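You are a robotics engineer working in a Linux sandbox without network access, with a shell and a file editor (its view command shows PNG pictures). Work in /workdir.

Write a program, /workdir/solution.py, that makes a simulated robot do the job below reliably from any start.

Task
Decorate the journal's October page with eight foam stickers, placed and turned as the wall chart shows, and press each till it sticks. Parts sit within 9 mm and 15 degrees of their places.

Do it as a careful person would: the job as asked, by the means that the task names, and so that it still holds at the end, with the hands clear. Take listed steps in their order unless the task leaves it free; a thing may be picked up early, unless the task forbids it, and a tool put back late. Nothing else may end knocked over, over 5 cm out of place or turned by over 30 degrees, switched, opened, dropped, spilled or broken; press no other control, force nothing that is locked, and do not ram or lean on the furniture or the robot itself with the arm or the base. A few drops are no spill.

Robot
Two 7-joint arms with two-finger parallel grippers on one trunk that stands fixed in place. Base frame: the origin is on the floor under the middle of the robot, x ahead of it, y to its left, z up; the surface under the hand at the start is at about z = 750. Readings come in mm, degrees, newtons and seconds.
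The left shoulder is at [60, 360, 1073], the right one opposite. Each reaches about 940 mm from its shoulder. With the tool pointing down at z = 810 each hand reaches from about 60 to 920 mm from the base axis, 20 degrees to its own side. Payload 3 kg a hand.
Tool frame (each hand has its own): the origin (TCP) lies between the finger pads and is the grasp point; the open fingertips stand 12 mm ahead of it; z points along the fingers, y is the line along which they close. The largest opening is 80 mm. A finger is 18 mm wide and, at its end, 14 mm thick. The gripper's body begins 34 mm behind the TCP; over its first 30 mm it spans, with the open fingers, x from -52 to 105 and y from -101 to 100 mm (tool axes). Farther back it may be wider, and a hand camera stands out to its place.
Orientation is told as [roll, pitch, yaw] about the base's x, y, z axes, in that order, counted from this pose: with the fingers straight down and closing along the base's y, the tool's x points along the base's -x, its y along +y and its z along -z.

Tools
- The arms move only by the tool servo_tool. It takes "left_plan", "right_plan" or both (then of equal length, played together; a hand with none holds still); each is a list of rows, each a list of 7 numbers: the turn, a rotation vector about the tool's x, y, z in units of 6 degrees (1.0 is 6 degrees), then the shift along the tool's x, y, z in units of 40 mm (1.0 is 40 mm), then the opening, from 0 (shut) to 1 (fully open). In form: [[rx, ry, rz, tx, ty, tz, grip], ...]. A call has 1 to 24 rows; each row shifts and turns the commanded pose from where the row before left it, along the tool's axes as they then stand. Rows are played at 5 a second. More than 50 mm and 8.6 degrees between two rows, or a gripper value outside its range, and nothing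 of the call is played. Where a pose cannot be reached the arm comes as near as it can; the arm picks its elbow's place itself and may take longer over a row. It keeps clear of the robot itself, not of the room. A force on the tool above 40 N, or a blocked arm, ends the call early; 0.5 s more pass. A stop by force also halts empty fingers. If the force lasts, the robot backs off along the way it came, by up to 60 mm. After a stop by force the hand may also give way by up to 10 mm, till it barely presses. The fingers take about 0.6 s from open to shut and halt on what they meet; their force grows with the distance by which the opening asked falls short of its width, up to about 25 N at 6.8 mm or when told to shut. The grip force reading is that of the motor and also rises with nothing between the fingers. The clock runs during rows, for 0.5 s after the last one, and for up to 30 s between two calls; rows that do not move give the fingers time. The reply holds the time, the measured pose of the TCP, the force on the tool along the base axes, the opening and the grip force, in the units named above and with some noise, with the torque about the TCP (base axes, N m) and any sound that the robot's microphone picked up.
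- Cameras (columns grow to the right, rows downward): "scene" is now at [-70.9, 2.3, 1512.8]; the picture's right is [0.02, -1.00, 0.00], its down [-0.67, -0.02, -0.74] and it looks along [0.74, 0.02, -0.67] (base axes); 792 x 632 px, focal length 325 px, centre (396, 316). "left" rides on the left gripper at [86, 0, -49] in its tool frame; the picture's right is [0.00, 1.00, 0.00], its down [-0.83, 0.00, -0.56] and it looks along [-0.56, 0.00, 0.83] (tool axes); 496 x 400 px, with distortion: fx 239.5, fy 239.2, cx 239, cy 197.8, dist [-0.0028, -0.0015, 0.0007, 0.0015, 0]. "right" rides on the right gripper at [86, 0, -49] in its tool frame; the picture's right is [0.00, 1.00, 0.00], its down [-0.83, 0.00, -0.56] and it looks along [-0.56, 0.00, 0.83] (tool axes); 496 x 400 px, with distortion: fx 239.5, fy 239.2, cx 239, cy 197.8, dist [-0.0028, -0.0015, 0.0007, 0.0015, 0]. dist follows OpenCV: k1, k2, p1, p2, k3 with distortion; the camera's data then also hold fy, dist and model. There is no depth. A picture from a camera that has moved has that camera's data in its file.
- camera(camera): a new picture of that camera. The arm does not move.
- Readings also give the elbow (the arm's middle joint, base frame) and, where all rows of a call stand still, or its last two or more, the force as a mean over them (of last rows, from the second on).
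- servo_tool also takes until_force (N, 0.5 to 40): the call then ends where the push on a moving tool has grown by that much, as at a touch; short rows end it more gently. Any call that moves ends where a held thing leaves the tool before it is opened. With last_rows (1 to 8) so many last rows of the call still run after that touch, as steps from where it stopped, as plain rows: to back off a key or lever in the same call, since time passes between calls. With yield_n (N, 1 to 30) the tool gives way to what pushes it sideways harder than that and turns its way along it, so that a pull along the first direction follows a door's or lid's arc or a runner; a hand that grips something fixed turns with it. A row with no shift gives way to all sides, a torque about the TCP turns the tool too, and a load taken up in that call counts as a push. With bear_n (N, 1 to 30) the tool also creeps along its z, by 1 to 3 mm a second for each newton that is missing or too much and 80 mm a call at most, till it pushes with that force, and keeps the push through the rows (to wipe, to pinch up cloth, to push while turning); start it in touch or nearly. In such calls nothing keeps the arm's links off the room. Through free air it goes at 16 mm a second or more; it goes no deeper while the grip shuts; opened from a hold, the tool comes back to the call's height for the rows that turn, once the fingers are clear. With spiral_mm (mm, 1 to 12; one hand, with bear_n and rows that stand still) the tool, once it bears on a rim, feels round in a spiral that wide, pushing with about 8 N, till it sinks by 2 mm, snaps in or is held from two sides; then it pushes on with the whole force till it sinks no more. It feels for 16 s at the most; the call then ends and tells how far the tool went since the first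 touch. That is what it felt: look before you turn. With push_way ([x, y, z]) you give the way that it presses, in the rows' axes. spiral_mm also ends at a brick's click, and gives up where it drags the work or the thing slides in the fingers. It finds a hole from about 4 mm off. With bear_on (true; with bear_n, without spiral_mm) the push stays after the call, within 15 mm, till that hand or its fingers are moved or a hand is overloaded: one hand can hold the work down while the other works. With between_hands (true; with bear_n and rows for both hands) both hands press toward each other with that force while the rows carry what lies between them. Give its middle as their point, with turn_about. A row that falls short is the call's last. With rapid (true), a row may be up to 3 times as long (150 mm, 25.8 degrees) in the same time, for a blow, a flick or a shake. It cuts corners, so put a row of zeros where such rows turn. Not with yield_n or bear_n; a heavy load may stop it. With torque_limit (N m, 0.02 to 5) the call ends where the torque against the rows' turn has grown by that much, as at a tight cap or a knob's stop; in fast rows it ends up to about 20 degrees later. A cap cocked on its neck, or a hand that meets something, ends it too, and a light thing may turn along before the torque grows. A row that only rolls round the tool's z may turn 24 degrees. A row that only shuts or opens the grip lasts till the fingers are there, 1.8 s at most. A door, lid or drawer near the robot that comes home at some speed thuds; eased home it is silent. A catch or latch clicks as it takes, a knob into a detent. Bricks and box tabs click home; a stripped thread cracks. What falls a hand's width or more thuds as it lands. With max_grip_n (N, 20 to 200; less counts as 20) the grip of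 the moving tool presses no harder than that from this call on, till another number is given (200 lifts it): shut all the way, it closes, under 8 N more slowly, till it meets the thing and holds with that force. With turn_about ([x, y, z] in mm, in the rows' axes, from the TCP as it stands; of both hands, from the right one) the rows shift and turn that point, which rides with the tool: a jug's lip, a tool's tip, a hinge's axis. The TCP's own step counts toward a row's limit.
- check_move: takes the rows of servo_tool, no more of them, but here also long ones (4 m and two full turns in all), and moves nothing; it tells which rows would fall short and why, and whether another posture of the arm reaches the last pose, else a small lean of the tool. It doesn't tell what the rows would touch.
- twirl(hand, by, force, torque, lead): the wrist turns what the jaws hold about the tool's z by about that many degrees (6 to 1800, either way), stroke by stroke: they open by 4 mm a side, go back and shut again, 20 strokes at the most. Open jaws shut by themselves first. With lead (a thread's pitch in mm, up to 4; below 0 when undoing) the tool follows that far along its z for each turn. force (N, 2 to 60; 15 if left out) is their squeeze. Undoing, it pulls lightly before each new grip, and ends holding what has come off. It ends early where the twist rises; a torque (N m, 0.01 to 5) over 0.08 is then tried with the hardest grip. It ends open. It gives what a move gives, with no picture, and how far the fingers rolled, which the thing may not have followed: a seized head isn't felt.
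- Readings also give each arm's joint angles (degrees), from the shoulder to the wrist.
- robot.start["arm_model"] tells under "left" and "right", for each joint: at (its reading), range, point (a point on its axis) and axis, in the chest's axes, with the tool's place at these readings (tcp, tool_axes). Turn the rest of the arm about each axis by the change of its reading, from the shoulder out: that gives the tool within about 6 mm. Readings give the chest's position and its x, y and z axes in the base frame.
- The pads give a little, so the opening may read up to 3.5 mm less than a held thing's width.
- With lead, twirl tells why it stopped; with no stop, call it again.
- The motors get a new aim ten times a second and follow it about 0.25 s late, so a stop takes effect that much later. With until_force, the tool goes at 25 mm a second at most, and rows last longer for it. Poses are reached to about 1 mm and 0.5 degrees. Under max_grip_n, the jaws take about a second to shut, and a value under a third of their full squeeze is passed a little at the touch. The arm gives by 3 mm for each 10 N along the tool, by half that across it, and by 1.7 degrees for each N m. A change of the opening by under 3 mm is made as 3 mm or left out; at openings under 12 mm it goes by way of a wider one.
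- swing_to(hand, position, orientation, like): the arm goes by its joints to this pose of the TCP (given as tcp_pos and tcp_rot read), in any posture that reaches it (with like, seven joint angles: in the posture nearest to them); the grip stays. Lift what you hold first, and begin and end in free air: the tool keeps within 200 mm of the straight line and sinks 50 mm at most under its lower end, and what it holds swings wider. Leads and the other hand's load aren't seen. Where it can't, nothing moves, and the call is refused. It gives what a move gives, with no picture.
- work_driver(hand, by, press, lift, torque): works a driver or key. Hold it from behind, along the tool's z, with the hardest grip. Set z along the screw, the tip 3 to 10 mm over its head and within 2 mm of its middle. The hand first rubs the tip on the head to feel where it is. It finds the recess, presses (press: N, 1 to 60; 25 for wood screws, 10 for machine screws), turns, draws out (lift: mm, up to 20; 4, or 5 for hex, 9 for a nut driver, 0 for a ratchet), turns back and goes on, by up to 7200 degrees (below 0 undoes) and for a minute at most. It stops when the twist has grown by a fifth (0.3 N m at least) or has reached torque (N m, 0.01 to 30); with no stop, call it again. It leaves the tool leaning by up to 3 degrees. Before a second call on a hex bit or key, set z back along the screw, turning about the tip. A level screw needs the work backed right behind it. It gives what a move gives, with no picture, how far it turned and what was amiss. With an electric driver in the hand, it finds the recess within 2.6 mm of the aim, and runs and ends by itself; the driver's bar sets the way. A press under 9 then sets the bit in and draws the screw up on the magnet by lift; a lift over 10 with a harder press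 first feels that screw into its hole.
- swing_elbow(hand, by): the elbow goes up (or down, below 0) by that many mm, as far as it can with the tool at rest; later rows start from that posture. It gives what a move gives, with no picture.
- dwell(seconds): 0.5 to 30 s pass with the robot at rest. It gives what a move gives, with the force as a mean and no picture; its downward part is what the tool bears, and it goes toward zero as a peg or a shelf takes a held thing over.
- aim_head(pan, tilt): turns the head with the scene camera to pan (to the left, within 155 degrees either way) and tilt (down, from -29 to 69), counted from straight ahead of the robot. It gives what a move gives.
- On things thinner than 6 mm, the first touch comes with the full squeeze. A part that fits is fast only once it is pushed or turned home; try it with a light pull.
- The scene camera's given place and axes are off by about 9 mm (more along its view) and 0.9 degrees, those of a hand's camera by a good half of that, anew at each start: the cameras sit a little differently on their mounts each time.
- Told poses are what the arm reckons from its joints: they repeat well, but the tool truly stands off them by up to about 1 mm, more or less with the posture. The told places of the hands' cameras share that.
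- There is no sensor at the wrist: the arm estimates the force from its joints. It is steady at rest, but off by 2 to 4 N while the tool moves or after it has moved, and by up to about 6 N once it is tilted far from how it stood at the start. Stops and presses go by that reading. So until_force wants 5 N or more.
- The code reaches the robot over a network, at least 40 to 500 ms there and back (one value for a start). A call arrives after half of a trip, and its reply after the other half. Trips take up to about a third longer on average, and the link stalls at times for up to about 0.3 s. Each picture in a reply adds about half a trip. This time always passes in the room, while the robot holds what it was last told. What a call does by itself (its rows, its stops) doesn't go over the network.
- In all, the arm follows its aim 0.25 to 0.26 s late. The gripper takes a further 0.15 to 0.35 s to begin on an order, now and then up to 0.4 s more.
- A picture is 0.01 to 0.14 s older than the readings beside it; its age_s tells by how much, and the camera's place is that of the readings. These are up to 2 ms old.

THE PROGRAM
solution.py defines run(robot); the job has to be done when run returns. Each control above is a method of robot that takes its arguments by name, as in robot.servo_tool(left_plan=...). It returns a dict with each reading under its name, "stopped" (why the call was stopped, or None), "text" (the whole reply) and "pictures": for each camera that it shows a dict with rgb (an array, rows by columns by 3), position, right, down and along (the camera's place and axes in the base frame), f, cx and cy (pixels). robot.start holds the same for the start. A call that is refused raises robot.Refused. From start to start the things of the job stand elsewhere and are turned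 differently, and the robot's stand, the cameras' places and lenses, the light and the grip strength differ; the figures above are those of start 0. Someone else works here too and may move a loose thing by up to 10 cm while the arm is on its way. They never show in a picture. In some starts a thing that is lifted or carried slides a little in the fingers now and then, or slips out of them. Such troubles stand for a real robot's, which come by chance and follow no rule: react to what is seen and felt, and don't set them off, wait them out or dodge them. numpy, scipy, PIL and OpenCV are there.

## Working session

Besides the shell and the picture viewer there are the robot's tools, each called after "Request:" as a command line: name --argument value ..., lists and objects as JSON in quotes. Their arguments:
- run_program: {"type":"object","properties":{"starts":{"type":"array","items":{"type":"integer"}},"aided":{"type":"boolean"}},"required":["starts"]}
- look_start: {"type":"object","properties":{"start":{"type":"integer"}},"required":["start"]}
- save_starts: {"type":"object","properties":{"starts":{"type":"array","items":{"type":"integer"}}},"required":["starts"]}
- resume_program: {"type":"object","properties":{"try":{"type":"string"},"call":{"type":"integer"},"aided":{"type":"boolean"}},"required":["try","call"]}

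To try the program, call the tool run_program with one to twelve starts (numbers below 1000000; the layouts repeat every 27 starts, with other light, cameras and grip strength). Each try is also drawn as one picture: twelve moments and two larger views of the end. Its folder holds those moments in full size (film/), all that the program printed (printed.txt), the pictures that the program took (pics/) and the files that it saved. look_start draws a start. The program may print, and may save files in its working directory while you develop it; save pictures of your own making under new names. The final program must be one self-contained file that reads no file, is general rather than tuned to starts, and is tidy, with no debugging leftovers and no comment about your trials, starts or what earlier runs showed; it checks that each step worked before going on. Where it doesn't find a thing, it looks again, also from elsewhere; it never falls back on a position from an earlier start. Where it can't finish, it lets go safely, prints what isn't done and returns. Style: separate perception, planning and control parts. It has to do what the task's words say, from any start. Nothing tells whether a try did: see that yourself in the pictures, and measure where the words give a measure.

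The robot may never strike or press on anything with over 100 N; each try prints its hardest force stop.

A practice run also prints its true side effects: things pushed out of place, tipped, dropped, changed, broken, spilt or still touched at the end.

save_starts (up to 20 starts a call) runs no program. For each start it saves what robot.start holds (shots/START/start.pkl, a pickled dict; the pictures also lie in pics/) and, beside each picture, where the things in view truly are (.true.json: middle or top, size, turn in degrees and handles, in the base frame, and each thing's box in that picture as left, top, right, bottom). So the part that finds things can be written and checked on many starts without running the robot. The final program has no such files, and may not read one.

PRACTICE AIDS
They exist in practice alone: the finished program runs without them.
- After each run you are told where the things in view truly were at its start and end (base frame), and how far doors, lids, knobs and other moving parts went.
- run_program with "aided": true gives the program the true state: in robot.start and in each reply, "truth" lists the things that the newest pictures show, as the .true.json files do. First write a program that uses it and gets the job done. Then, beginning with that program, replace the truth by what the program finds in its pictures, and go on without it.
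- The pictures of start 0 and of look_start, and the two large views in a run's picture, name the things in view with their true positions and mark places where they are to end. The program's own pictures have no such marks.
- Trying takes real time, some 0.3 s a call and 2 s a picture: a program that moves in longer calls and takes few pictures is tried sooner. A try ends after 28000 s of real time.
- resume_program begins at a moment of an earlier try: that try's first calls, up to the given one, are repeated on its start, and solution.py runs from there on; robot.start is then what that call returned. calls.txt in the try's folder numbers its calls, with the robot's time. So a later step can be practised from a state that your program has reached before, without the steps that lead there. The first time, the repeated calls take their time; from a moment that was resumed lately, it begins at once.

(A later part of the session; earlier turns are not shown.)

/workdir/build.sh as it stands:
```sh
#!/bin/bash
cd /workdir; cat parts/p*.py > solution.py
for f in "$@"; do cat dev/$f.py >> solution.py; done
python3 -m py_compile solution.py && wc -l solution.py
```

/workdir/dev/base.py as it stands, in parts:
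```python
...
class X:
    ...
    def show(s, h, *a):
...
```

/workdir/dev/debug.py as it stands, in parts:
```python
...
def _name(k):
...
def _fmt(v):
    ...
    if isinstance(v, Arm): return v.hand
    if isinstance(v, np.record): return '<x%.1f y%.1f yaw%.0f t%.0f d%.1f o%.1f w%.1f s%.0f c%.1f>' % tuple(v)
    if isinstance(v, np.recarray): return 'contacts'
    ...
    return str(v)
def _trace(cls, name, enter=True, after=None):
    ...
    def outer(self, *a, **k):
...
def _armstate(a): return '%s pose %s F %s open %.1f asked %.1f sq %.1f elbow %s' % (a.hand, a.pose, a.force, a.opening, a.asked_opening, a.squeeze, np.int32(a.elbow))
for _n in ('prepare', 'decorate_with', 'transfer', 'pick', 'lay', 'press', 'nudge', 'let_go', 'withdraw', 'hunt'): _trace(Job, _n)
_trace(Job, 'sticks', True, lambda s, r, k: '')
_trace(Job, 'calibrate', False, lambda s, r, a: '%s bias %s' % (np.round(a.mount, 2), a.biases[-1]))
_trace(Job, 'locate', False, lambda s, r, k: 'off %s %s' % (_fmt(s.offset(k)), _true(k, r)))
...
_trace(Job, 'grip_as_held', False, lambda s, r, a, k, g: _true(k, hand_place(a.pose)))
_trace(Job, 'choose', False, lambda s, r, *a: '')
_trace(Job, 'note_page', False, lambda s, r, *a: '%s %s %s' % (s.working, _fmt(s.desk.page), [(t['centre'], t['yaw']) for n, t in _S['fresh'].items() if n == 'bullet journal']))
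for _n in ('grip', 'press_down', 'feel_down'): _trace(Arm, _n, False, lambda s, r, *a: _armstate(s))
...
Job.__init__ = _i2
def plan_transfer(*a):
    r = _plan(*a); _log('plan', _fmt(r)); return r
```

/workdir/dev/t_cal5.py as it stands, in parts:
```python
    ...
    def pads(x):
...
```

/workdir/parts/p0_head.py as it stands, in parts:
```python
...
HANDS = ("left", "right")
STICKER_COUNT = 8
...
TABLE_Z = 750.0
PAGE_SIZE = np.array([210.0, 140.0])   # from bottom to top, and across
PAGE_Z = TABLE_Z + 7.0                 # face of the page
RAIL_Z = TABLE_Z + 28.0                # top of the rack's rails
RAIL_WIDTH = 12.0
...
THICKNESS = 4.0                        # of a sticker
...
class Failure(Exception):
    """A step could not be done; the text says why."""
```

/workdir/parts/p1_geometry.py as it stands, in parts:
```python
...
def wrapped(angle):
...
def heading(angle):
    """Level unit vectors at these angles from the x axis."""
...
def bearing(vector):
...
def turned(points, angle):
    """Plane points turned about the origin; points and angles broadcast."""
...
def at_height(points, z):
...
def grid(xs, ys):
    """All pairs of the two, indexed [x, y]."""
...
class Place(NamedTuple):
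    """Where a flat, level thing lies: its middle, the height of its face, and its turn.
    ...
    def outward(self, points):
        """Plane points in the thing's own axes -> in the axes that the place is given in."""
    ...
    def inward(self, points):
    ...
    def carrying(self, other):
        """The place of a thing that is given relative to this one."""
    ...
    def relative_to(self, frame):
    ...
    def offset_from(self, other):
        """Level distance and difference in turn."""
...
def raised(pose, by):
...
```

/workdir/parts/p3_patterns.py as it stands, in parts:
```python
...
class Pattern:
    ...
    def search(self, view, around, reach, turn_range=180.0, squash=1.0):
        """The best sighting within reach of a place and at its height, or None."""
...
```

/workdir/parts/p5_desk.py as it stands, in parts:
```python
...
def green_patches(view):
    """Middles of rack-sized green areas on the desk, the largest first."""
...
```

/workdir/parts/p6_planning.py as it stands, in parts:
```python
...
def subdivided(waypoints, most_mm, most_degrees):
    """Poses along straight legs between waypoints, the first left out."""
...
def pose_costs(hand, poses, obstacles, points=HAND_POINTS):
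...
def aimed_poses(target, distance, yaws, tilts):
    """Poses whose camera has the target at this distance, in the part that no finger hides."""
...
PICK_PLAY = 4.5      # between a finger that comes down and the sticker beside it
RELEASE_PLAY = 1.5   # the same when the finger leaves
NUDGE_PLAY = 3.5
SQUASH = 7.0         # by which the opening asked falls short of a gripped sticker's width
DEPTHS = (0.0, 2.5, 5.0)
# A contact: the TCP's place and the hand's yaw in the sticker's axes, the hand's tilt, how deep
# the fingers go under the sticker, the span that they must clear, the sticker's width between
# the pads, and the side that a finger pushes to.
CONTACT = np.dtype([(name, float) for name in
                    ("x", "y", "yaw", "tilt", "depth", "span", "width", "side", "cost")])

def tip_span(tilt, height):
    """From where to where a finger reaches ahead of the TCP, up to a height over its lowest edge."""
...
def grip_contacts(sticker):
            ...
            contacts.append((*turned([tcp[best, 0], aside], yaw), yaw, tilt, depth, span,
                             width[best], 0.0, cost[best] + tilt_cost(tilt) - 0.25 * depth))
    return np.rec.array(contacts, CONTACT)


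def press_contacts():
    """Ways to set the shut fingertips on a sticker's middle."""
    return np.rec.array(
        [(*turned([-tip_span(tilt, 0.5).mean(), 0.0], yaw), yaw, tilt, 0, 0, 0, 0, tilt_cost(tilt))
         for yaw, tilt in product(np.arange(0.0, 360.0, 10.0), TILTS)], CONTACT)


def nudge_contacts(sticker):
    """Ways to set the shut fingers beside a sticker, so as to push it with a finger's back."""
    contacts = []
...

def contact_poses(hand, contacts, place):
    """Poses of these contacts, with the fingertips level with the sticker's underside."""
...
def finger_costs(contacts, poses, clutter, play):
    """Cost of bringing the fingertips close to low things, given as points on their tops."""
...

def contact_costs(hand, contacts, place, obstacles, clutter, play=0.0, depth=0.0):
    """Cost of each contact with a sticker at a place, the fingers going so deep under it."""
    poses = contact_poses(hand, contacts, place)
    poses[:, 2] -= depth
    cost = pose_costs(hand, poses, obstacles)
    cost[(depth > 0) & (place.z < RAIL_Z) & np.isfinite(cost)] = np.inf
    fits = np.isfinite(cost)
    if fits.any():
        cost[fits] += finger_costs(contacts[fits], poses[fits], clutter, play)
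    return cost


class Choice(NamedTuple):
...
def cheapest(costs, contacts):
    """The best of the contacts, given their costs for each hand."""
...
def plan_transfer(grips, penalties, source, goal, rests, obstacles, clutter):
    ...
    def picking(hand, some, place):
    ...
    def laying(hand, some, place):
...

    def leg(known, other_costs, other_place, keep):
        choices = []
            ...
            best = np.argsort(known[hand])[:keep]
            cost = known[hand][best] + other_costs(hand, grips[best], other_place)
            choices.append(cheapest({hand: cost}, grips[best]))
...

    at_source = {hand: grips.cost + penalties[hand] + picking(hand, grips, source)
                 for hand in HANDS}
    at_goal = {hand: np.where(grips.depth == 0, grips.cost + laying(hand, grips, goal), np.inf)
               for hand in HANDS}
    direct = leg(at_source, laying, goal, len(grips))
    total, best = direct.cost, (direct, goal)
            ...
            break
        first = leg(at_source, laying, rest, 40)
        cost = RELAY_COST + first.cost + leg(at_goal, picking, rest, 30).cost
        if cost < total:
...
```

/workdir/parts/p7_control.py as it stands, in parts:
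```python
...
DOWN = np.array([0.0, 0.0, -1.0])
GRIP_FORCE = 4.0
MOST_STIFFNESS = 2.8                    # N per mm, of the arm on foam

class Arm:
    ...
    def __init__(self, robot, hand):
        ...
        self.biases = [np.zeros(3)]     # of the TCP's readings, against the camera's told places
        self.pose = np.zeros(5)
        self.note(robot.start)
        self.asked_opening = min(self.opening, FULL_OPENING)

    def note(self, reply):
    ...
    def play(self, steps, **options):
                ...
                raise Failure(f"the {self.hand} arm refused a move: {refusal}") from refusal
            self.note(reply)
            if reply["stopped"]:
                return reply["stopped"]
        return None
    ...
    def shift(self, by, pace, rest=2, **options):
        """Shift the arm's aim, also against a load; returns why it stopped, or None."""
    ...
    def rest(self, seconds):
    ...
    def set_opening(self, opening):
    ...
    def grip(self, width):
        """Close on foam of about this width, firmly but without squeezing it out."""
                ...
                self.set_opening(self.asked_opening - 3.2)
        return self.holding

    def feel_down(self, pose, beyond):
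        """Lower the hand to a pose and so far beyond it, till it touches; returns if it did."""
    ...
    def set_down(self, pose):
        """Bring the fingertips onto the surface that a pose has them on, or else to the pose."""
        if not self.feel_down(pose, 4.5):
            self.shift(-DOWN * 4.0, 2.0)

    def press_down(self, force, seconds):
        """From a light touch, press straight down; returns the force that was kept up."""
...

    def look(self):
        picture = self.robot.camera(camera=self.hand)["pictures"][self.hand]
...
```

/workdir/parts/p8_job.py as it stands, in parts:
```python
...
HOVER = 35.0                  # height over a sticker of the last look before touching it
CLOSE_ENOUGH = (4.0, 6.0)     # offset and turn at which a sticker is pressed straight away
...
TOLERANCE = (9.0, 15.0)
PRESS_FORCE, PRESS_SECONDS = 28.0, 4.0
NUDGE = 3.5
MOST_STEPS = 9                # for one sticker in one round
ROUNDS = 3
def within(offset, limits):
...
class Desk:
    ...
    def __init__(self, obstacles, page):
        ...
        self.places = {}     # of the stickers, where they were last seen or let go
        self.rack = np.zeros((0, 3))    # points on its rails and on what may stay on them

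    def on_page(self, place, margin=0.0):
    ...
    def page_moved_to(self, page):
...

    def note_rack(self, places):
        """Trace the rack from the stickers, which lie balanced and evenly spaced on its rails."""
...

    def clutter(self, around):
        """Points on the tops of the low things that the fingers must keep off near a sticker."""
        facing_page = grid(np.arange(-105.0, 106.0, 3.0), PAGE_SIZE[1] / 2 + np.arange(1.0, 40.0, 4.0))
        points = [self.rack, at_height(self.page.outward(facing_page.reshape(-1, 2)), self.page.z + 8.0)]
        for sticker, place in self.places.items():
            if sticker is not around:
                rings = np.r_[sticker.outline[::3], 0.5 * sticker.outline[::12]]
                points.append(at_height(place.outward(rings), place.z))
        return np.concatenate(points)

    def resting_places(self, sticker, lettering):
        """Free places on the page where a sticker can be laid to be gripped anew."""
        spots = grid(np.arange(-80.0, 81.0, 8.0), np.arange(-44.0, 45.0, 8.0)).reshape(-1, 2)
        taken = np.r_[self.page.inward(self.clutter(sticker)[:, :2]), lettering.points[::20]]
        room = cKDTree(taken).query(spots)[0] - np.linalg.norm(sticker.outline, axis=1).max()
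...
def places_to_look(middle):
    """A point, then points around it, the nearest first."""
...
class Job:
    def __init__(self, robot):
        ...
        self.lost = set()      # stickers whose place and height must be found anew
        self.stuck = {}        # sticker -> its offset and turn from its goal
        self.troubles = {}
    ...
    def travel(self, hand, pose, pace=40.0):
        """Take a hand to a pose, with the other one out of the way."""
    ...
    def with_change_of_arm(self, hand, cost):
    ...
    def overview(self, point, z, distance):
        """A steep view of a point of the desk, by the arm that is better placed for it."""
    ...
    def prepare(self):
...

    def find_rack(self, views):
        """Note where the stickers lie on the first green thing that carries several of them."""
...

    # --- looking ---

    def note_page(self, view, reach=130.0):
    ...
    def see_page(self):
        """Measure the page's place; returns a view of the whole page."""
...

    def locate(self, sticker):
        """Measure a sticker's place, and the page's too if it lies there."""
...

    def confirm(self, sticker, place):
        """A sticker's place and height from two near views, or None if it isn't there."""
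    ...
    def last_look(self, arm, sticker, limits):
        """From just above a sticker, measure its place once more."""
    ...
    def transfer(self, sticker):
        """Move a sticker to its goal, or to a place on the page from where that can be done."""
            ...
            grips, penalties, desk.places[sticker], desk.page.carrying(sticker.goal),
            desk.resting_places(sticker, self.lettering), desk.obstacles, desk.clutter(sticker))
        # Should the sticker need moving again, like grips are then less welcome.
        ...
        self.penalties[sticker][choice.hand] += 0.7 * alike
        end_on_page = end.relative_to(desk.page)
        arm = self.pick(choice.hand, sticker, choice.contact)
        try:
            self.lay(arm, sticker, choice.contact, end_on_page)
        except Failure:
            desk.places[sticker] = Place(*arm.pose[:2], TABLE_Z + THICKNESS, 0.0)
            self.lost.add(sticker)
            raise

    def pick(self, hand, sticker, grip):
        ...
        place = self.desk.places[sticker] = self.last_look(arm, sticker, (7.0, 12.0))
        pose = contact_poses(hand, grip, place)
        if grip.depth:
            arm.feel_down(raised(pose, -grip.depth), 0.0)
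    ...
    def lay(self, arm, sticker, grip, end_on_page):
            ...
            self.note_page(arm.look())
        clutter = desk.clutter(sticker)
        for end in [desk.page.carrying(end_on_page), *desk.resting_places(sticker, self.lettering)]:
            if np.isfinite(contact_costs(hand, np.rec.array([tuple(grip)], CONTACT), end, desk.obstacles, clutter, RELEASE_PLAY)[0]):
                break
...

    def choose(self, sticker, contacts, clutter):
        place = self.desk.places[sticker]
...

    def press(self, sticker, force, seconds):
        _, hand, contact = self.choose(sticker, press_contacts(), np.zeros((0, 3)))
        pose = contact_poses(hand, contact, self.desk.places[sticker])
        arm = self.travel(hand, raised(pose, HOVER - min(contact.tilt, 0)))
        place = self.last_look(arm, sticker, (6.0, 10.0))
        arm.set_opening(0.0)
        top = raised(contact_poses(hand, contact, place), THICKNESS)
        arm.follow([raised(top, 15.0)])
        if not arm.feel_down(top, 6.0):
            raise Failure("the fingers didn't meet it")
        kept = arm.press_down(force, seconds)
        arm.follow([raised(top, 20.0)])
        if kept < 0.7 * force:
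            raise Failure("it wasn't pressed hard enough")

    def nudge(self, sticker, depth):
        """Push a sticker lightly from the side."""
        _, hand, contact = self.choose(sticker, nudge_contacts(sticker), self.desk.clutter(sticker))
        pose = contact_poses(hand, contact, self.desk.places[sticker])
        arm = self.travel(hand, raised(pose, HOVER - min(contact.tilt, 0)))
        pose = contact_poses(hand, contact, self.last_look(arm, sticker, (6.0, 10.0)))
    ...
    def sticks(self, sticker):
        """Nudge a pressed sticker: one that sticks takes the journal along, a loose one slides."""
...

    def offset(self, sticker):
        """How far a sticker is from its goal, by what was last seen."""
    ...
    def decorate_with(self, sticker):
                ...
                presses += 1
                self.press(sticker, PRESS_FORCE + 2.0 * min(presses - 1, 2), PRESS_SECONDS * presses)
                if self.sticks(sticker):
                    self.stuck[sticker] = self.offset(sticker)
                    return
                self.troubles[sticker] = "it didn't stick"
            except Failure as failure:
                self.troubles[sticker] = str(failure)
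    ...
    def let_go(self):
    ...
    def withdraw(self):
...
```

View /workdir/view/m.png

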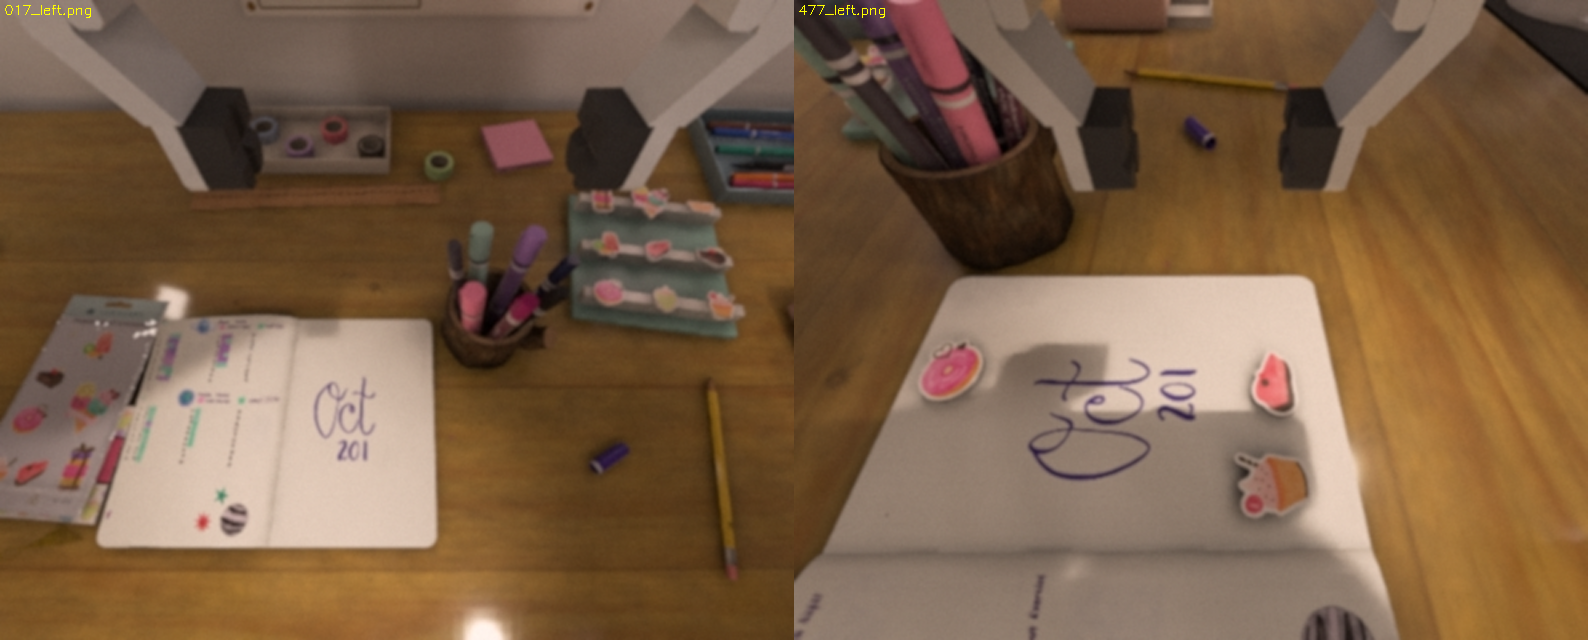

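```bash
cd /workdir && python3 - <<'E'
import re
def edit(p, *pairs):
    s=open(p).read()
    for a,b in pairs:
        assert s.count(a)==1,(p,a,s.count(a))
        s=s.replace(a,b)
    open(p,'w').write(s)
def between(p,a,b,new):
    s=open(p).read(); i=s.index(a); j=s.index(b,i); open(p,'w').write(s[:i]+new+s[j:])

# --- rack model
open('parts/p5_desk.py','a').write('''

class Rack:
    """The rails, traced from the stickers that lie balanced and evenly spaced on them."""

    def __init__(self, places):
        middles = np.array([place.xy for place in places.values()])
        steps = (middles[:, None] - middles).reshape(-1, 2)
        steps = steps[np.abs(np.linalg.norm(steps, axis=1) - 60.0) < 15.0]
        self.place = Place(*middles.mean(0), RAIL_Z, bearing(heading(4 * bearing(steps)).sum(0)) / 4)
        self.homes = {sticker: place.relative_to(self.place) for sticker, place in places.items()}
        outlines = [home.outward(sticker.outline) for sticker, home in self.homes.items()]
        middles = np.array([(outline.min(0) + outline.max(0)) / 2 for outline in outlines])
        self.rails, slots = (np.unique([row[np.abs(row - one) < 20].mean() for one in row])
                             for row in middles.T)
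        self.ends = slots[0] - 30.0, slots[-1] + 30.0
        self.other_slots = [slot for slot in grid(self.rails, slots).reshape(-1, 2)
                            if np.linalg.norm(middles - slot, axis=1).min() > 20]

    def follow(self, places):
        """Move the rack so that these stickers, which haven't been touched, lie at their homes."""
        homes = np.array([self.homes[sticker] for sticker in places])
        seen = np.array(list(places.values()))
        rod = np.array([[[10.0, 0.0]], [[-10.0, 0.0]]])
        before, after = ((rows[:, :2] + turned(rod, rows[:, 3])).reshape(-1, 2) @ [1, 1j]
                         for rows in (homes, seen))
        turn = np.angle(np.vdot(before - before.mean(), after - after.mean()), deg=True)
        self.place = Place(*(seen[:, :2] - turned(homes[:, :2], turn)).mean(0), RAIL_Z, turn)

    def bears(self, points):
        """Whether plane points lie well within the top of a rail."""
        across, along = np.moveaxis(self.place.inward(points), -1, 0)
        off_middle = np.abs(across[..., None] - self.rails).min(-1)
        return (off_middle < RAIL_WIDTH / 2 - 2.5) & (self.ends[0] < along) & (along < self.ends[1])

    def tops(self):
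        """Points on the rails, and on the spare things that may lie in the other slots."""
        bars = grid(np.add.outer(self.rails, np.linspace(-0.5, 0.5, 5) * RAIL_WIDTH).ravel(),
                    np.arange(*self.ends, 3.0)).reshape(-1, 2)
        ring = 15.0 * heading(np.arange(0.0, 360.0, 10.0))
        return np.concatenate([at_height(self.place.outward(bars), RAIL_Z)] + [
            at_height(self.place.outward(slot + ring), RAIL_Z + THICKNESS)
            for slot in self.other_slots])
''')

p='parts/p6_planning.py'
between(p,'def nudge_contacts','def contact_poses','')
edit(p,('NUDGE_PLAY = 3.5\n',''),
('''# the fingers go under the sticker, the span that they must clear, the sticker's width between
# the pads, and the side that a finger pushes to.''','''# the fingers go under the sticker, the span that they must clear, and the sticker's width
# between the pads.'''),
('"width", "side", "cost"','"width", "cost"'),
('width[best], 0.0, cost','width[best], cost'),
('yaw, tilt, 0, 0, 0, 0, tilt_cost','yaw, tilt, 0, 0, 0, tilt_cost'),
('''def contact_costs(hand, contacts, place, obstacles, clutter, play=0.0, depth=0.0):
    """Cost of each contact with a sticker at a place, the fingers going so deep under it."""
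    poses = contact_poses(hand, contacts, place)
    poses[:, 2] -= depth
    cost = pose_costs(hand, poses, obstacles)
    cost[(depth > 0) & (place.z < RAIL_Z) & np.isfinite(cost)] = np.inf
    fits = np.isfinite(cost)
    if fits.any():
        cost[fits] += finger_costs(contacts[fits], poses[fits], clutter, play)
    return cost
''','''def lands_on_rail(grips, poses, rack):
    """Whether both open fingertips come down on a rail, which then sets their height."""
    ahead = np.linspace(*tip_span(grips.tilt, 0.1), 5)[:, None, None]
    left = (grips.span / 2 + PICK_PLAY + np.array([[4.0], [9.0]])) * np.array([[[-1]], [[1]]])
    soles = np.stack(np.broadcast_arrays(ahead, left), -1)
    return rack.bears(poses[:, :2] + turned(soles, poses[:, 3])).any((0, 2)).all(0)


class Surroundings(NamedTuple):
    obstacles: Obstacles
    rack: Rack
    clutter: np.ndarray     # points on the tops of the low things that the fingers must keep off


def grip_costs(hand, grips, poses, around, play):
    cost = pose_costs(hand, poses, around.obstacles)
    fits = np.isfinite(cost)
    if fits.any():
        cost[fits] += finger_costs(grips[fits], poses[fits], around.clutter, play)
    return cost


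def picking_costs(hand, grips, place, around):
    """On a rail, the fingers either stand on the rail or reach down on both sides of it."""
    poses = contact_poses(hand, grips, place)
    poses[:, 2] -= grips.depth
    cost = grip_costs(hand, grips, poses, around, PICK_PLAY)
    if place.z < RAIL_Z:
        return np.where(grips.depth == 0, cost, np.inf)
    return cost + 20.0 * ((grips.depth == 0) & ~lands_on_rail(grips, poses, around.rack))


def laying_costs(hand, grips, place, around):
    return grip_costs(hand, grips, contact_poses(hand, grips, place), around, RELEASE_PLAY)
'''))
between(p,'def plan_transfer','    def leg(','''def plan_transfer(grips, penalties, source, goal, rests, around):
    """The grip for a sticker's next move, and the place that the move ends at.

    Where no grip suits both ends, the sticker is first laid on one of the resting places.
    """
''')
edit(p,('other_costs(hand, grips[best], other_place)','other_costs(hand, grips[best], other_place, around)'),
('picking(hand, grips, source)','picking_costs(hand, grips, source, around)'),
('''    at_goal = {hand: np.where(grips.depth == 0, grips.cost + laying(hand, grips, goal), np.inf)
               for hand in HANDS}''','''    shallow = np.where(grips.depth == 0, grips.cost, np.inf)
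    at_goal = {hand: shallow + laying_costs(hand, grips, goal, around) for hand in HANDS}'''),
('leg(at_source, laying, goal','leg(at_source, laying_costs, goal'),('leg(at_source, laying, rest','leg(at_source, laying_costs, rest'),('leg(at_goal, picking, rest','leg(at_goal, picking_costs, rest'))

p='parts/p7_control.py'
edit(p,('''        if not self.feel_down(pose, 4.5):
            self.shift(-DOWN * 4.0, 2.0)''','''        if not self.feel_down(pose, 4.5):
            self.follow([raised(pose, 0.5)], pace=2.0)'''),
('''        return self.holding

    def feel_down''','''        return self.holding and self.opening > 0.55 * width

    def feel_down'''),
('MOST_STIFFNESS = 2.8 ','MOST_STIFFNESS = 3.2 '))
between(p,'    def press_down','    def look','''    def press_down(self, top, force, seconds):
        """Press straight down at a pose that just touches; returns the force that was kept up."""
        self.follow([raised(top, 12.0)])
        self.follow([raised(top, 2.5)], pace=4.0)
        unloaded, start = self.force[2], self.pose[2]
        step, depth = 2.5, 0.0
        while step > 0.3 and depth < 16.0:
            if self.shift(DOWN * step, 0.8):
                raise Failure("the press was stopped")
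            depth += step
            step = min(force - (self.force[2] - unloaded), 0.7 * force) / MOST_STIFFNESS
        if self.rest(seconds):
            raise Failure("the press was stopped")
        kept = self.force[2] - unloaded
        self.shift(-DOWN * depth, 0.8, rest=0)
        self.follow([np.r_[self.pose[:2], start + 15.0, self.pose[3:]]], pace=8.0)
        return kept

''')

p='parts/p8_job.py'
between(p,'    def note_rack','    def clutter','''    def rack_moved(self, seen):
        """Follow the rack after some of the untouched stickers on it, and those after the rack."""
        self.rack.follow(seen)
        for sticker, home in self.rack.homes.items():
            self.places[sticker] = seen.get(sticker, self.rack.place.carrying(home))

''')
edit(p,("        self.rack = np.zeros((0, 3))    # points on its rails and on what may stay on them\n","        self.rack = None\n"),
('''    def clutter(self, around):
        """Points on the tops of the low things that the fingers must keep off near a sticker."""''','''    def around(self, handled):
        """What is in the way when a sticker is handled."""'''),
('points = [self.rack, at_height','points = [self.rack.tops(), at_height'),
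('if sticker is not around:','if sticker is not handled:'),
('''        return np.concatenate(points)

    def resting''','''        return Surroundings(self.obstacles, self.rack, np.concatenate(points))

    def resting'''),
('self.clutter(sticker)[:, :2]','self.around(sticker).clutter[:, :2]'),
('desk.resting_places(sticker, self.lettering), desk.obstacles, desk.clutter(sticker))','desk.resting_places(sticker, self.lettering), desk.around(sticker))'),
('        clutter = desk.clutter(sticker)\n','        around = desk.around(sticker)\n'),
('contact_costs(hand, np.rec.array([tuple(grip)], CONTACT), end, desk.obstacles, clutter, RELEASE_PLAY)[0]','laying_costs(hand, np.rec.array([tuple(grip)], CONTACT), end, around)[0]'),
('''        pose = contact_poses(hand, grip, place)
        if grip.depth:''','''        self.desk.rack.homes.pop(sticker, None)
        pose = contact_poses(hand, grip, place)
        if grip.depth:'''))
between(p,'    def find_rack','    # --- looking','''    def stickers_around(self, view, point):
        """The places of the stickers that a view shows at the rails' height around a point."""
        around = Place(*point, RAIL_Z + THICKNESS, 0.0)
        found = {sticker: sticker.pattern.search(view, around, 140) for sticker in self.stickers}
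        return {sticker: seen.place for sticker, seen in found.items() if seen}

    def find_rack(self, views):
        """Note where the stickers lie on the first green thing that carries most of them."""
        middle = np.mean([view.eye[:2] for view in views], 0)
        others = (self.overview(point, RAIL_Z, 330.0) for point in places_to_look(middle))
        for view in filter(None, chain(views, others)):
            for patch in green_patches(view):
                near = self.overview(patch, RAIL_Z, 240.0)
                places = self.stickers_around(near or view, patch)
                if len(places) > STICKER_COUNT // 2:
                    self.desk.rack = Rack(places)
                    self.lost = set(self.stickers) - set(places)
                    self.desk.places = places | dict.fromkeys(self.lost, self.desk.rack.place)
                    return
        raise Failure("the rack with the stickers wasn't found")

''')
between(p,'    def locate','    def confirm','''    def note_rack(self, view, rack):
        """Look for the untouched stickers on a rack at this place, and follow it if they show."""
        homes = self.desk.rack.homes
        found = {sticker: sticker.pattern.search(view, rack.carrying(home), 20, 30)
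                 for sticker, home in homes.items()}
        seen = {sticker: sighting.place for sticker, sighting in found.items() if sighting}
        if len(seen) > len(homes) / 2:
            self.desk.rack_moved(seen)

    def locate(self, sticker):
        """Measure a sticker's place, and that of the page or rack that it lies on."""
        desk = self.desk
        if desk.on_page(desk.places[sticker], margin=10.0):
            view = self.see_page()
        else:
            view = self.overview(desk.places[sticker].xy, desk.places[sticker].z, 220.0)
            if view:
                self.note_rack(view, desk.rack.place)
        seen = None
        if view and sticker not in self.lost:
            seen = sticker.pattern.search(view, desk.places[sticker], 10, 30)
        if seen:
            desk.places[sticker] = seen.place
        else:
            self.find_again(sticker)
        return desk.places[sticker]

    def find_again(self, sticker):
        desk = self.desk
        self.lost.add(sticker)
        place, view = self.hunt(sticker)
        self.lost.discard(sticker)
        home = desk.rack.homes.get(sticker)
        if home and place.z > RAIL_Z:
            self.note_rack(view, place.carrying(Place(0, 0, 0, 0).relative_to(home)))
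        desk.places[sticker] = place
        if home and not within(place.offset_from(desk.rack.place.carrying(home)), (4.0, 8.0)):
            del desk.rack.homes[sticker]

    def hunt(self, sticker):
        """Look for a sticker along its last way and all around; returns its place and a view."""
        desk = self.desk
        points = []
        for point in chain(self.ways.get(sticker, []), places_to_look(desk.places[sticker].xy)):
            # The sticker sheets beyond the journal show the same pictures.
            if desk.page.inward(point)[1] < PAGE_SIZE[1] / 2 and all(
                    np.linalg.norm(point - other) > 90 for other in points):
                points.append(point)
        for point in points:
            view = self.overview(point, PAGE_Z, 260.0)
            found = [sticker.pattern.search(view, Place(*point, z + THICKNESS, 0.0), 120)
                     for z in (RAIL_Z, PAGE_Z, TABLE_Z) if view]
            for seen in sorted(filter(None, found), key=lambda seen: -seen.score):
                place = self.confirm(sticker, seen.place)
                if place:
                    return place, view
        raise Failure("it wasn't found")

''')
edit(p,("        self.stuck = {} ","        self.ways = {}         # sticker -> points that it was carried over, the last first\n        self.stuck = {} "),
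('''        end_on_page = end.relative_to(desk.page)
        arm = self.pick(choice.hand, sticker, choice.contact)
        try:''','''        end_on_page = end.relative_to(desk.page)
        self.ways.pop(sticker, None)
        arm = self.pick(choice.hand, sticker, choice.contact)
        arm.trail = [arm.pose]
        try:'''),
('''            desk.places[sticker] = Place(*arm.pose[:2], TABLE_Z + THICKNESS, 0.0)
''','''            desk.places[sticker] = Place(*arm.pose[:2], TABLE_Z + THICKNESS, 0.0)
            self.ways[sticker] = subdivided([*arm.trail, arm.pose], 20.0, 360.0)[::-1, :2]
'''))
between(p,'    def choose(','    def offset(','''    def press(self, sticker, force, seconds):
        """Press a sticker onto the page with the shut fingertips."""
        place, contacts, costs = self.desk.places[sticker], press_contacts(), {}
        for hand, arm in self.arms.items():
            poses = raised(contact_poses(hand, contacts, place), THICKNESS)
            costs[hand] = (self.with_change_of_arm(hand, contacts.cost)
                           + pose_costs(hand, poses, self.desk.obstacles)
                           + 0.002 * np.abs(poses[:, 3] - arm.pose[3]))
        cost, hand, contact = cheapest(costs, contacts)
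        if not np.isfinite(cost):
            raise Failure("the fingers can't get at it")
        arm = self.travel(hand, raised(contact_poses(hand, contact, place), HOVER - min(contact.tilt, 0)))
        place = self.last_look(arm, sticker, (6.0, 10.0))
        arm.set_opening(0.0)
        kept = arm.press_down(raised(contact_poses(hand, contact, place), THICKNESS), force, seconds)
        if kept < 0.85 * force:
            raise Failure("it wasn't pressed hard enough")
        return kept

''')
edit(p,('''                self.press(sticker, PRESS_FORCE + 2.0 * min(presses - 1, 2), PRESS_SECONDS * presses)
                if self.sticks(sticker):
                    self.stuck[sticker] = self.offset(sticker)
                    return
                self.troubles[sticker] = "it didn't stick"
''','''                self.press(sticker, PRESS_FORCE, PRESS_SECONDS)
                self.locate(sticker)
                self.stuck[sticker] = self.offset(sticker)
                return
'''),('PRESS_FORCE, PRESS_SECONDS = 28.0, 4.0\nNUDGE = 3.5\n','PRESS_FORCE, PRESS_SECONDS = 14.0, 2.0\n'))
edit('parts/p7_control.py',('''        self.pose = np.zeros(5)
''','''        self.pose = np.zeros(5)
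        self.trail = []     # the poses at which the last moves ended
'''),('''            self.note(reply)
''','''            self.note(reply)
            self.trail.append(self.pose)
'''))
edit('dev/debug.py',("'press', 'nudge', 'let_go'","'press', 'let_go'"),("_trace(Job, 'sticks', True, lambda s, r, k: '')\n",""),("_trace(Job, 'choose', False, lambda s, r, *a: '')\n","_trace(Job, 'note_rack', False, lambda s, r, *a: '%s rails %s' % (_fmt(s.desk.rack.place), s.desk.rack.rails))\n"),(" s%.0f c%.1f>"," c%.1f>"))
E
cat > dev/knock.py <<'E'

def _survey(job, pose):
    """page and stickers relative to it, from a fixed pose of the left hand"""
    arm = job.travel('left', pose); v = arm.look()
    if not job.note_page(v): return None
    out = {}
    for k in job.stickers:
        if job.desk.on_page(job.desk.places[k]):
            s = k.pattern.search(v, job.desk.places[k], 14, 30)
            if s: job.desk.places[k] = s.place; out[k] = s.place.relative_to(job.desk.page)
    return out

def _knock(job, sign, pace=45.0):
    """knock the journal along x; returns each sticker's slip"""
    desk = job.desk; arm = job.arms['left']
    job.see_page(); arm.set_opening(80)
    def watch(): return aimed_poses(np.r_[desk.page.xy, PAGE_Z], 215.0, [0.0], [20.0])[0]
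    before = _survey(job, watch()); p0 = desk.page
    start = desk.page.outward([-sign * (105 + 9 + 62), 55.0])
    at = np.r_[start, TABLE_Z + 12 + 2.0, 0.0, 0.0]
    job.travel('left', raised(at, 50)); arm.set_opening(0.0); arm.follow([raised(at, 10)]); arm.follow([at], 4.0)
    stop = arm.shift(np.r_[sign * 80.0 * heading(desk.page.turn), 0], pace, rest=0)
    arm.shift(np.r_[-sign * 8.0, 0, 0], 8); arm.shift(-DOWN * 50, 25); arm.set_opening(80)
    desk.page_moved_to(Place(p0.x + sign * 20, *p0[1:])); job.see_page()
    after = _survey(job, watch())
    slips = {k: (after[k].xy - before[k].xy, wrapped(after[k].turn - before[k].turn)) for k in before if k in after}
    return slips, 'page moved %s %.1f %s' % (desk.page.xy - p0.xy, desk.page.turn - p0.turn, stop or '')
E
cat > dev/e12.py <<'E'

def run(robot):
    job = Job(robot); job.prepare(); desk = job.desk
    rng = np.random.default_rng(int(abs(robot.start['left_tcp_pos'][0] * 10 + robot.start['right_tcp_pos'][1] * 130)))
    out = open('press.txt', 'w')
    def say(*a): print(*a, file=out, flush=True)
    placed = []
    for k in job.stickers:
        for _ in range(5):
            try:
                job.locate(k)
                if within(job.offset(k), CLOSE_ENOUGH): placed.append(k); break
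                job.transfer(k)
            except Failure as e: say('fail', _name(k), e); job.let_go()
    sign = 1; hist = {k: [] for k in placed}
    for rnd in range(4):
        try:
            forces = [[0, 0, 3, 4.5, 6, 8, 11, 14], [0, 3, 4.5, 6, 8, 11, 14, 14], [14] * 8, [0, 0, 20, 20, 24, 24, 28, 28]][rnd]
            for k, f in zip(placed, rng.permutation(forces)):
                kept = 0
                if f:
                    try: job.locate(k); kept = job.press(k, f, 2.0)
                    except Failure as e: kept = -1; say('fail', _name(k), e); job.let_go()
                hist[k].append('%4.1f' % kept)
            slips, text = _knock(job, sign); sign = -sign
            say('round', rnd, text)
            for k in placed: hist[k].append('-> %-16s|' % ('%s %.0f' % slips[k] if k in slips else '?'))
        except Exception as e:
            say('FAIL', traceback.format_exc()[-300:]); job.let_go()
    for k in placed: say('%-15s' % _name(k), *hist[k], _fmt(job.offset(k)))
    job.withdraw()
E
./build.sh debug knock e12; sed -n 1,60p dev/t_plan.py
```

```text
1772 solution.py
exec(open('/workdir/dev/lib.py').read())
import time, json
v=newview('runs/011_start2/chart.pkl'); st,lett=read_chart(v,find_chart_frame(v))
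t0=time.time(); G={k:grip_contacts(k) for k in st}; print('grips %.1fs'%(time.time()-t0))
P0=np.load('view/pts0.npy'); P0=P0[(P0[:,2]>773)&(P0[:,0]<760)&((P0[:,1]>20)|(P0[:,1]<-200))]
DT=[-10,0,20,0,0,-20,0,20]
def layout(s):
    T={}
    for f in glob.glob(f'shots/{s}/pics/*.true.json'):
        for t in json.load(open(f))['things']: T[t['name']]=t
    for n,ref in (('pink highlighter cap',(675,135)),('grey fineliner cap',(704,147)),('thermal printer',(642,-280)),('magenta gel pen cap',(658,103)),('black fineliner cap',(669,79))):
        if n in T: d=np.array(T[n]['centre'][:2])-ref; break
    S=[T.get('foam %s sticker'%n) for n in NAMES]
    return d,S
REL=np.array([(68,0),(-60,56),(0,56),(68,56),(-60,0),(-60,-56),(0,0),(0,-56.)])
for s in map(int,sys.argv[1:]) if len(sys.argv)>1 else range(27):
    d,S=layout(s); j=[i for i,t in enumerate(S) if t]
    if not j: print(s,'no truth'); continue
    j=j[0]; yaw=S[j]['yaw']+90; c=np.array(S[j]['centre'][:2])-turned(REL[j],yaw)
    rack=at_height(c+turned(grid(np.arange(-75,85,1.5),np.arange(-80,80,1.5)).reshape(-1,2),yaw),787.)
    D=Desk(Obstacles(np.r_[P0+np.r_[d,0],rack]),Place(605+d[0],230+d[1],757.,0))
    D.places={k:Place(*(c+turned(r-(turned(k.outline,dt).min(0)+turned(k.outline,dt).max(0))/2,yaw)),782.,yaw+dt) for k,r,dt in zip(st,REL,DT)}; D.note_rack(D.places)
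    out=[]; t0=time.time()
    for k,n in zip(st,NAMES):
        txt=n[:5]+':'
        for leg in range(3):
            goal=D.page.carrying(k.goal)
            try: ch,end=plan_transfer(G[k],{h:0 for h in HANDS},D.places[k],goal,D.resting_places(k,lett),D.obstacles,D.clutter(k))
            except Failure: txt+='FAIL'; break
            ps=np.array([contact_poses(ch.hand,ch.contact,p) for p in (D.places[k],end)])
            gap=clearances(ch.hand,ps,D.obstacles).min()
            try: r=plan_route(ch.hand,ps[0],raised(ps[1],15),D.obstacles); rt='' if r[1][2]<900 else '^'
            except Failure: rt='!'
            txt+='%s%.0f/%.0f/%.0f c%.1f g%.0f%s '%(ch.hand[0].upper(),ch.contact.yaw,ch.contact.tilt,ch.contact.depth,ch.cost,gap,rt)
            D.places[k]=end
            if end==goal: break
        out.append(txt)
    print(s,d,np.round(c),yaw,'%.0fs'%(time.time()-t0),'|'.join(out))
```

```bash
cd /workdir && sed -i 's/D.note_rack(D.places)/D.rack=Rack(D.places)/; s/D.obstacles,D.clutter(k))/D.around(k))/' dev/t_plan.py && time python3 dev/t_plan.py 0 2 5 9 18 2>&1 | cut -c1-420
```

```text
grips 2.0s
0 [0. 0.] [781. -86.] -9.0 3s ice c:R60/-20/2 c2.2 g17 L276/0/0 c0.3 g40 |donut:L258/0/5 c1.1 g10^ |ice l:R72/-8/5 c0.1 g33 L294/-25/0 c4.4 g10 |macar:R180/25/0 c5.3 g9 |straw:L270/-8/5 c-0.0 g24 |cupca:R108/0/5 c-1.1 g31 L246/0/0 c1.0 g24 |chees:R0/0/0 c2.8 g29 |choco:R72/0/5 c1.4 g30 
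2 [   0. -100.] [ 764. -175.] -1.0 3s ice c:R60/-14/2 c2.8 g10^ |donut:R84/0/5 c-0.0 g28 L294/0/0 c0.2 g17 |ice l:R66/0/5 c-0.6 g32 L294/-25/0 c4.4 g10 |macar:R72/-14/5 c0.5 g14 R0/-8/0 c0.2 g14 |straw:R90/0/5 c-0.5 g33 |cupca:R114/25/5 c2.4 g16 |chees:R0/0/0 c2.8 g29 |choco:R72/0/5 c1.4 g30 
5 [   0. -100.] [ 750. -172.] 0.0 4s ice c:R96/-8/5 c-0.8 g27 L276/0/0 c0.3 g40 |donut:R84/0/5 c-0.0 g26 L294/0/0 c0.2 g17 |ice l:R66/0/5 c-0.6 g32 L294/-25/0 c4.4 g10 |macar:R72/-8/5 c-0.2 g15 R0/-8/0 c0.2 g14 |straw:R90/0/5 c-0.5 g33 |cupca:R114/25/5 c2.4 g16 |chees:R0/0/0 c2.8 g29 |choco:R72/0/5 c1.4 g30 
9 [0. 0.] [769. -78.] 19.0 3s ice c:R48/-20/2 c3.1 g17 L276/0/0 c0.3 g40 |donut:L282/0/5 c0.9 g15 |ice l:R66/0/5 c-0.6 g32 L294/-25/0 c4.4 g10 |macar:R54/-20/2 c5.7 g17 R0/-8/0 c0.2 g14 |straw:L270/-8/5 c-0.3 g29 |cupca:R108/0/5 c-1.1 g30 L246/0/0 c1.0 g24 |chees:R0/0/0 c2.8 g29 |choco:R324/0/0 c1.2 g34 
18 [0. 0.] [797. -87.] 4.0 3s ice c:R42/-20/2 c7.5 g17 L276/0/0 c0.3 g40 |donut:L246/0/5 c2.2 g16^ |ice l:R66/-14/5 c0.8 g28 L294/-25/0 c4.4 g10 |macar:R192/25/0 c25.5 g15 |straw:L270/-14/5 c0.9 g26 |cupca:R108/0/5 c-1.1 g30 L246/0/0 c1.0 g24 |chees:R180/14/0 c2.8 g26 |choco:R324/0/0 c1.2 g24 
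real	0m21.791s
user	0m20.810s
sys	0m1.062s
```

Request:
run_program --starts '[0,44,5]' --aided true

```text
start 0: the program ran to its end; ended at 1466 s after 800 calls; force stops 2, the hardest at 88 N; side effects: none; picture: runs/018_start0/film.png
truly, at the start (base frame, mm): foam ice cream sticker middle [848.0, -97.0, 780.0], turned -99.0 degrees; foam donut sticker middle [730.0, -22.0, 780.0], turned -99.0 degrees; foam ice lolly sticker middle [789.0, -31.0, 780.0], turned -99.0 degrees; foam macaron sticker middle [856.0, -41.0, 780.0], turned -99.0 degrees; foam cupcake sticker middle [713.0, -133.0, 780.0], turned -99.0 degrees; foam cheesecake sticker middle [781.0, -86.0, 780.0], turned -99.0 degrees; foam chocolate cake sticker middle [772.0, -142.0, 780.0], turned -99.0 degrees; foam strawberry sticker middle [721.0, -78.0, 780.0], turned -99.0 degrees; thermal printer design dial middle [629.0, -252.0, 807.0], turned to -0.0 degrees (shut -45.0, open 45.0); print key middle [627.0, -280.0, 802.0], slid to -0.0 (shut 0.0, open 2.0); thermal printer power switch middle [625.0, -299.0, 805.0], slid to 0.0 (shut 0.0, open 10.0); thermal printer lid middle [699.0, -280.0, 805.0], turned to -0.0 degrees (shut 0.0, open 105.0); thermal printer middle [642.0, -280.0, 778.0], turned -90.0 degrees; magenta gel pen cap middle [658.0, 103.0, 885.0], turned 67.0 degrees; pink highlighter cap middle [675.0, 135.0, 866.0], turned 77.0 degrees; grey fineliner cap middle [704.0, 147.0, 879.0], turned 170.0 degrees
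truly, at the end (base frame, mm): foam ice cream sticker middle [680.0, 271.0, 759.0], turned -79.0 degrees; foam donut sticker middle [688.0, 226.0, 759.0], turned -90.0 degrees; foam ice lolly sticker middle [680.0, 183.0, 759.0], turned -112.0 degrees; foam macaron sticker middle [618.0, 180.0, 759.0], turned -89.0 degrees; foam cupcake sticker middle [527.0, 274.0, 759.0], turned -68.0 degrees; foam cheesecake sticker middle [795.0, -89.0, 773.0], turned -63.0 degrees; foam chocolate cake sticker middle [531.0, 181.0, 759.0], turned -109.0 degrees; foam strawberry sticker middle [573.0, 281.0, 759.0], turned -89.0 degrees; gold tassel middle [503.0, 495.0, 751.0], turned -70.0 degrees; cupcake sticker middle [558.0, 548.0, 762.0], turned -94.0 degrees; macaron sticker middle [563.0, 479.0, 761.0], turned -91.0 degrees; sticker book cover middle [570.0, 495.0, 757.0], turned to -0.0 degrees (shut 0.0, open 175.0); washi tape roll middle [535.0, 618.0, 757.0], turned -20.0 degrees; sticker book middle [570.0, 495.0, 753.0], turned -94.0 degrees; donut sticker middle [606.0, 541.0, 759.0], turned -94.0 degrees; coral sunburst sticker middle [518.0, 353.0, 765.0], turned -89.0 degrees
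truly, parts that move: thermal printer design dial turns from -45 (shut) to 45 (open) degrees: -0 at the start, -0 to -0 on the way, -0 at the end; print key slides from 0 (shut) to 2 (open) mm: -0 at the start, -0 to -0 on the way, -0 at the end; thermal printer power switch slides from 0 (shut) to 10 (open) mm: 0 at the start, 0 to 0 on the way, 0 at the end; thermal printer lid turns from 0 (shut) to 105 (open) degrees: -0 at the start, -0 to -0 on the way, -0 at the end; sticker pack end flap turns from 0 (shut) to 178 (open) degrees: -0 at the start, -0 to -0 on the way, -0 at the end; sticker sheet fold turns from 0 (shut) to 70 (open) degrees: -0 at the start, -0 to -0 on the way, -0 at the end; sticker sheet fold turns from 0 (shut) to 70 (open) degrees: -0 at the start, -0 to -0 on the way, -0 at the end; sticker sheet fold turns from 0 (shut) to 70 (open) degrees: 0 at the start, 0 to 0 on the way, 0 at the end

start 44: the program ran to its end; ended at 1959 s after 939 calls; force stops 1, the hardest at 59 N; side effects: none; picture: runs/018_start44/film.png
truly, at the start (base frame, mm): foam ice cream sticker middle [824.0, -183.0, 780.0], turned -91.0 degrees; foam donut sticker middle [696.0, -125.0, 780.0], turned -91.0 degrees; foam ice lolly sticker middle [756.0, -126.0, 780.0], turned -91.0 degrees; foam macaron sticker middle [824.0, -127.0, 780.0], turned -91.0 degrees; foam cupcake sticker middle [695.0, -237.0, 780.0], turned -91.0 degrees; foam cheesecake sticker middle [756.0, -182.0, 780.0], turned -91.0 degrees; foam chocolate cake sticker middle [755.0, -238.0, 780.0], turned -91.0 degrees; foam strawberry sticker middle [696.0, -181.0, 780.0], turned -91.0 degrees; grey fineliner cap middle [704.0, 47.0, 879.0], turned 170.0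 degrees; pink highlighter cap middle [675.0, 35.0, 866.0], turned 77.0 degrees; magenta gel pen cap middle [658.0, 3.0, 885.0], turned 67.0 degrees; mint highlighter cap middle [728.0, 25.0, 866.0], turned 119.0 degrees; black fineliner cap middle [669.0, -21.0, 879.0], turned 64.0 degrees; blue fineliner cap middle [693.0, -32.0, 879.0], turned 82.0 degrees; lilac highlighter cap middle [724.0, -15.0, 866.0], turned 78.0 degrees; grey fineliner middle [703.0, 38.0, 824.0], turned 170.0 degrees
truly, at the end (base frame, mm): 
truly, parts that move: thermal printer design dial turns from -45 (shut) to 45 (open) degrees: -0 at the start, -0 to -0 on the way, -0 at the end; print key slides from 0 (shut) to 2 (open) mm: -0 at the start, -0 to -0 on the way, -0 at the end; sticker sheet fold turns from 0 (shut) to 70 (open) degrees: 0 at the start, 0 to 0 on the way, 0 at the end; thermal printer power switch slides from 0 (shut) to 10 (open) mm: 0 at the start, 0 to 0 on the way, 0 at the end; sticker book cover turns from 0 (shut) to 175 (open) degrees: -0 at the start, -0 to -0 on the way, -0 at the end; tracker page fold turns from 0 (shut) to 60 (open) degrees: -0.6 at the start, -0.6 to 0.1 on the way, 0.1 at the end; tracker page fold turns from 0 (shut) to 60 (open) degrees: -0.6 at the start, -0.7 to -0.6 on the way, -0.7 at the end; tracker page fold turns from 0 (shut) to 60 (open) degrees: 0 at the start, 0 to 0.1 on the way, 0.1 at the end

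start 5: the program ran to its end; ended at 1672 s after 860 calls; force stops 2, the hardest at 76 N; side effects: none; picture: runs/018_start5/film.png
truly, at the start (base frame, mm): foam ice cream sticker middle [818.0, -172.0, 780.0], turned -90.0 degrees; foam donut sticker middle [690.0, -116.0, 780.0], turned -90.0 degrees; foam ice lolly sticker middle [750.0, -116.0, 780.0], turned -90.0 degrees; foam macaron sticker middle [818.0, -116.0, 780.0], turned -90.0 degrees; foam cupcake sticker middle [690.0, -228.0, 780.0], turned -90.0 degrees; foam cheesecake sticker middle [750.0, -172.0, 780.0], turned -90.0 degrees; foam chocolate cake sticker middle [750.0, -228.0, 780.0], turned -90.0 degrees; foam strawberry sticker middle [690.0, -172.0, 780.0], turned -90.0 degrees; magenta gel pen cap middle [658.0, 3.0, 885.0], turned 67.0 degrees; grey fineliner cap middle [704.0, 47.0, 879.0], turned 170.0 degrees; pink highlighter cap middle [675.0, 35.0, 866.0], turned 77.0 degrees; black fineliner cap middle [669.0, -21.0, 879.0], turned 64.0 degrees; mint highlighter cap middle [728.0, 25.0, 866.0], turned 119.0 degrees; blue fineliner cap middle [693.0, -32.0, 879.0], turned 82.0 degrees; thermal printer design dial middle [629.0, -352.0, 807.0], turned to -0.0 degrees (shut -45.0, open 45.0); pencil middle [560.0, -200.0, 754.0], turned -12.0 degrees
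truly, at the end (base frame, mm): foam ice cream sticker middle [683.0, 172.0, 759.0], turned -80.0 degrees; foam donut sticker middle [690.0, 123.0, 759.0], turned -91.0 degrees; foam ice lolly sticker middle [681.0, 77.0, 759.0], turned -125.0 degrees; foam macaron sticker middle [615.0, 81.0, 759.0], turned -90.0 degrees; foam cupcake sticker middle [526.0, 177.0, 759.0], turned -69.0 degrees; foam cheesecake sticker middle [527.0, 134.0, 759.0], turned -92.0 degrees; foam chocolate cake sticker middle [532.0, 86.0, 759.0], turned -113.0 degrees; foam strawberry sticker middle [577.0, 183.0, 759.0], turned -90.0 degrees; thermal printer power switch middle [625.0, -399.0, 805.0], slid to 0.0 (shut 0.0, open 10.0); sticker book cover middle [570.0, 396.0, 757.0], turned to -0.0 degrees (shut 0.0, open 175.0); print key middle [627.0, -380.0, 802.0], slid to -0.0 (shut 0.0, open 2.0); sticker book middle [570.0, 396.0, 753.0], turned -92.0 degrees; thermal printer design dial middle [629.0, -352.0, 807.0], turned to -0.0 degrees (shut -45.0, open 45.0); clear sticker sheet middle [618.0, 412.0, 758.0], turned -93.0 degrees; sticker pack middle [633.0, 411.0, 757.0], turned -93.0 degrees; ice cream sticker middle [617.0, 388.0, 758.0], turned -93.0 degrees
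truly, parts that move: thermal printer design dial turns from -45 (shut) to 45 (open) degrees: -0 at the start, -0 to -0 on the way, -0 at the end; print key slides from 0 (shut) to 2 (open) mm: -0 at the start, -0 to -0 on the way, -0 at the end; thermal printer power switch slides from 0 (shut) to 10 (open) mm: 0 at the start, 0 to 0 on the way, 0 at the end; sticker pack end flap turns from 0 (shut) to 178 (open) degrees: -0 at the start, -0 to -0 on the way, -0 at the end; sticker sheet fold turns from 0 (shut) to 70 (open) degrees: -0 at the start, -0 to -0 on the way, 0 at the end; tracker page fold turns from 0 (shut) to 60 (open) degrees: -0.6 at the start, -0.6 to 0.5 on the way, 0.5 at the end; tracker page fold turns from 0 (shut) to 60 (open) degrees: -0.6 at the start, -0.7 to -0.6 on the way, -0.6 at the end; tracker page fold turns from 0 (shut) to 60 (open) degrees: 0 at the start, 0 to 0.1 on the way, 0.1 at the end
```

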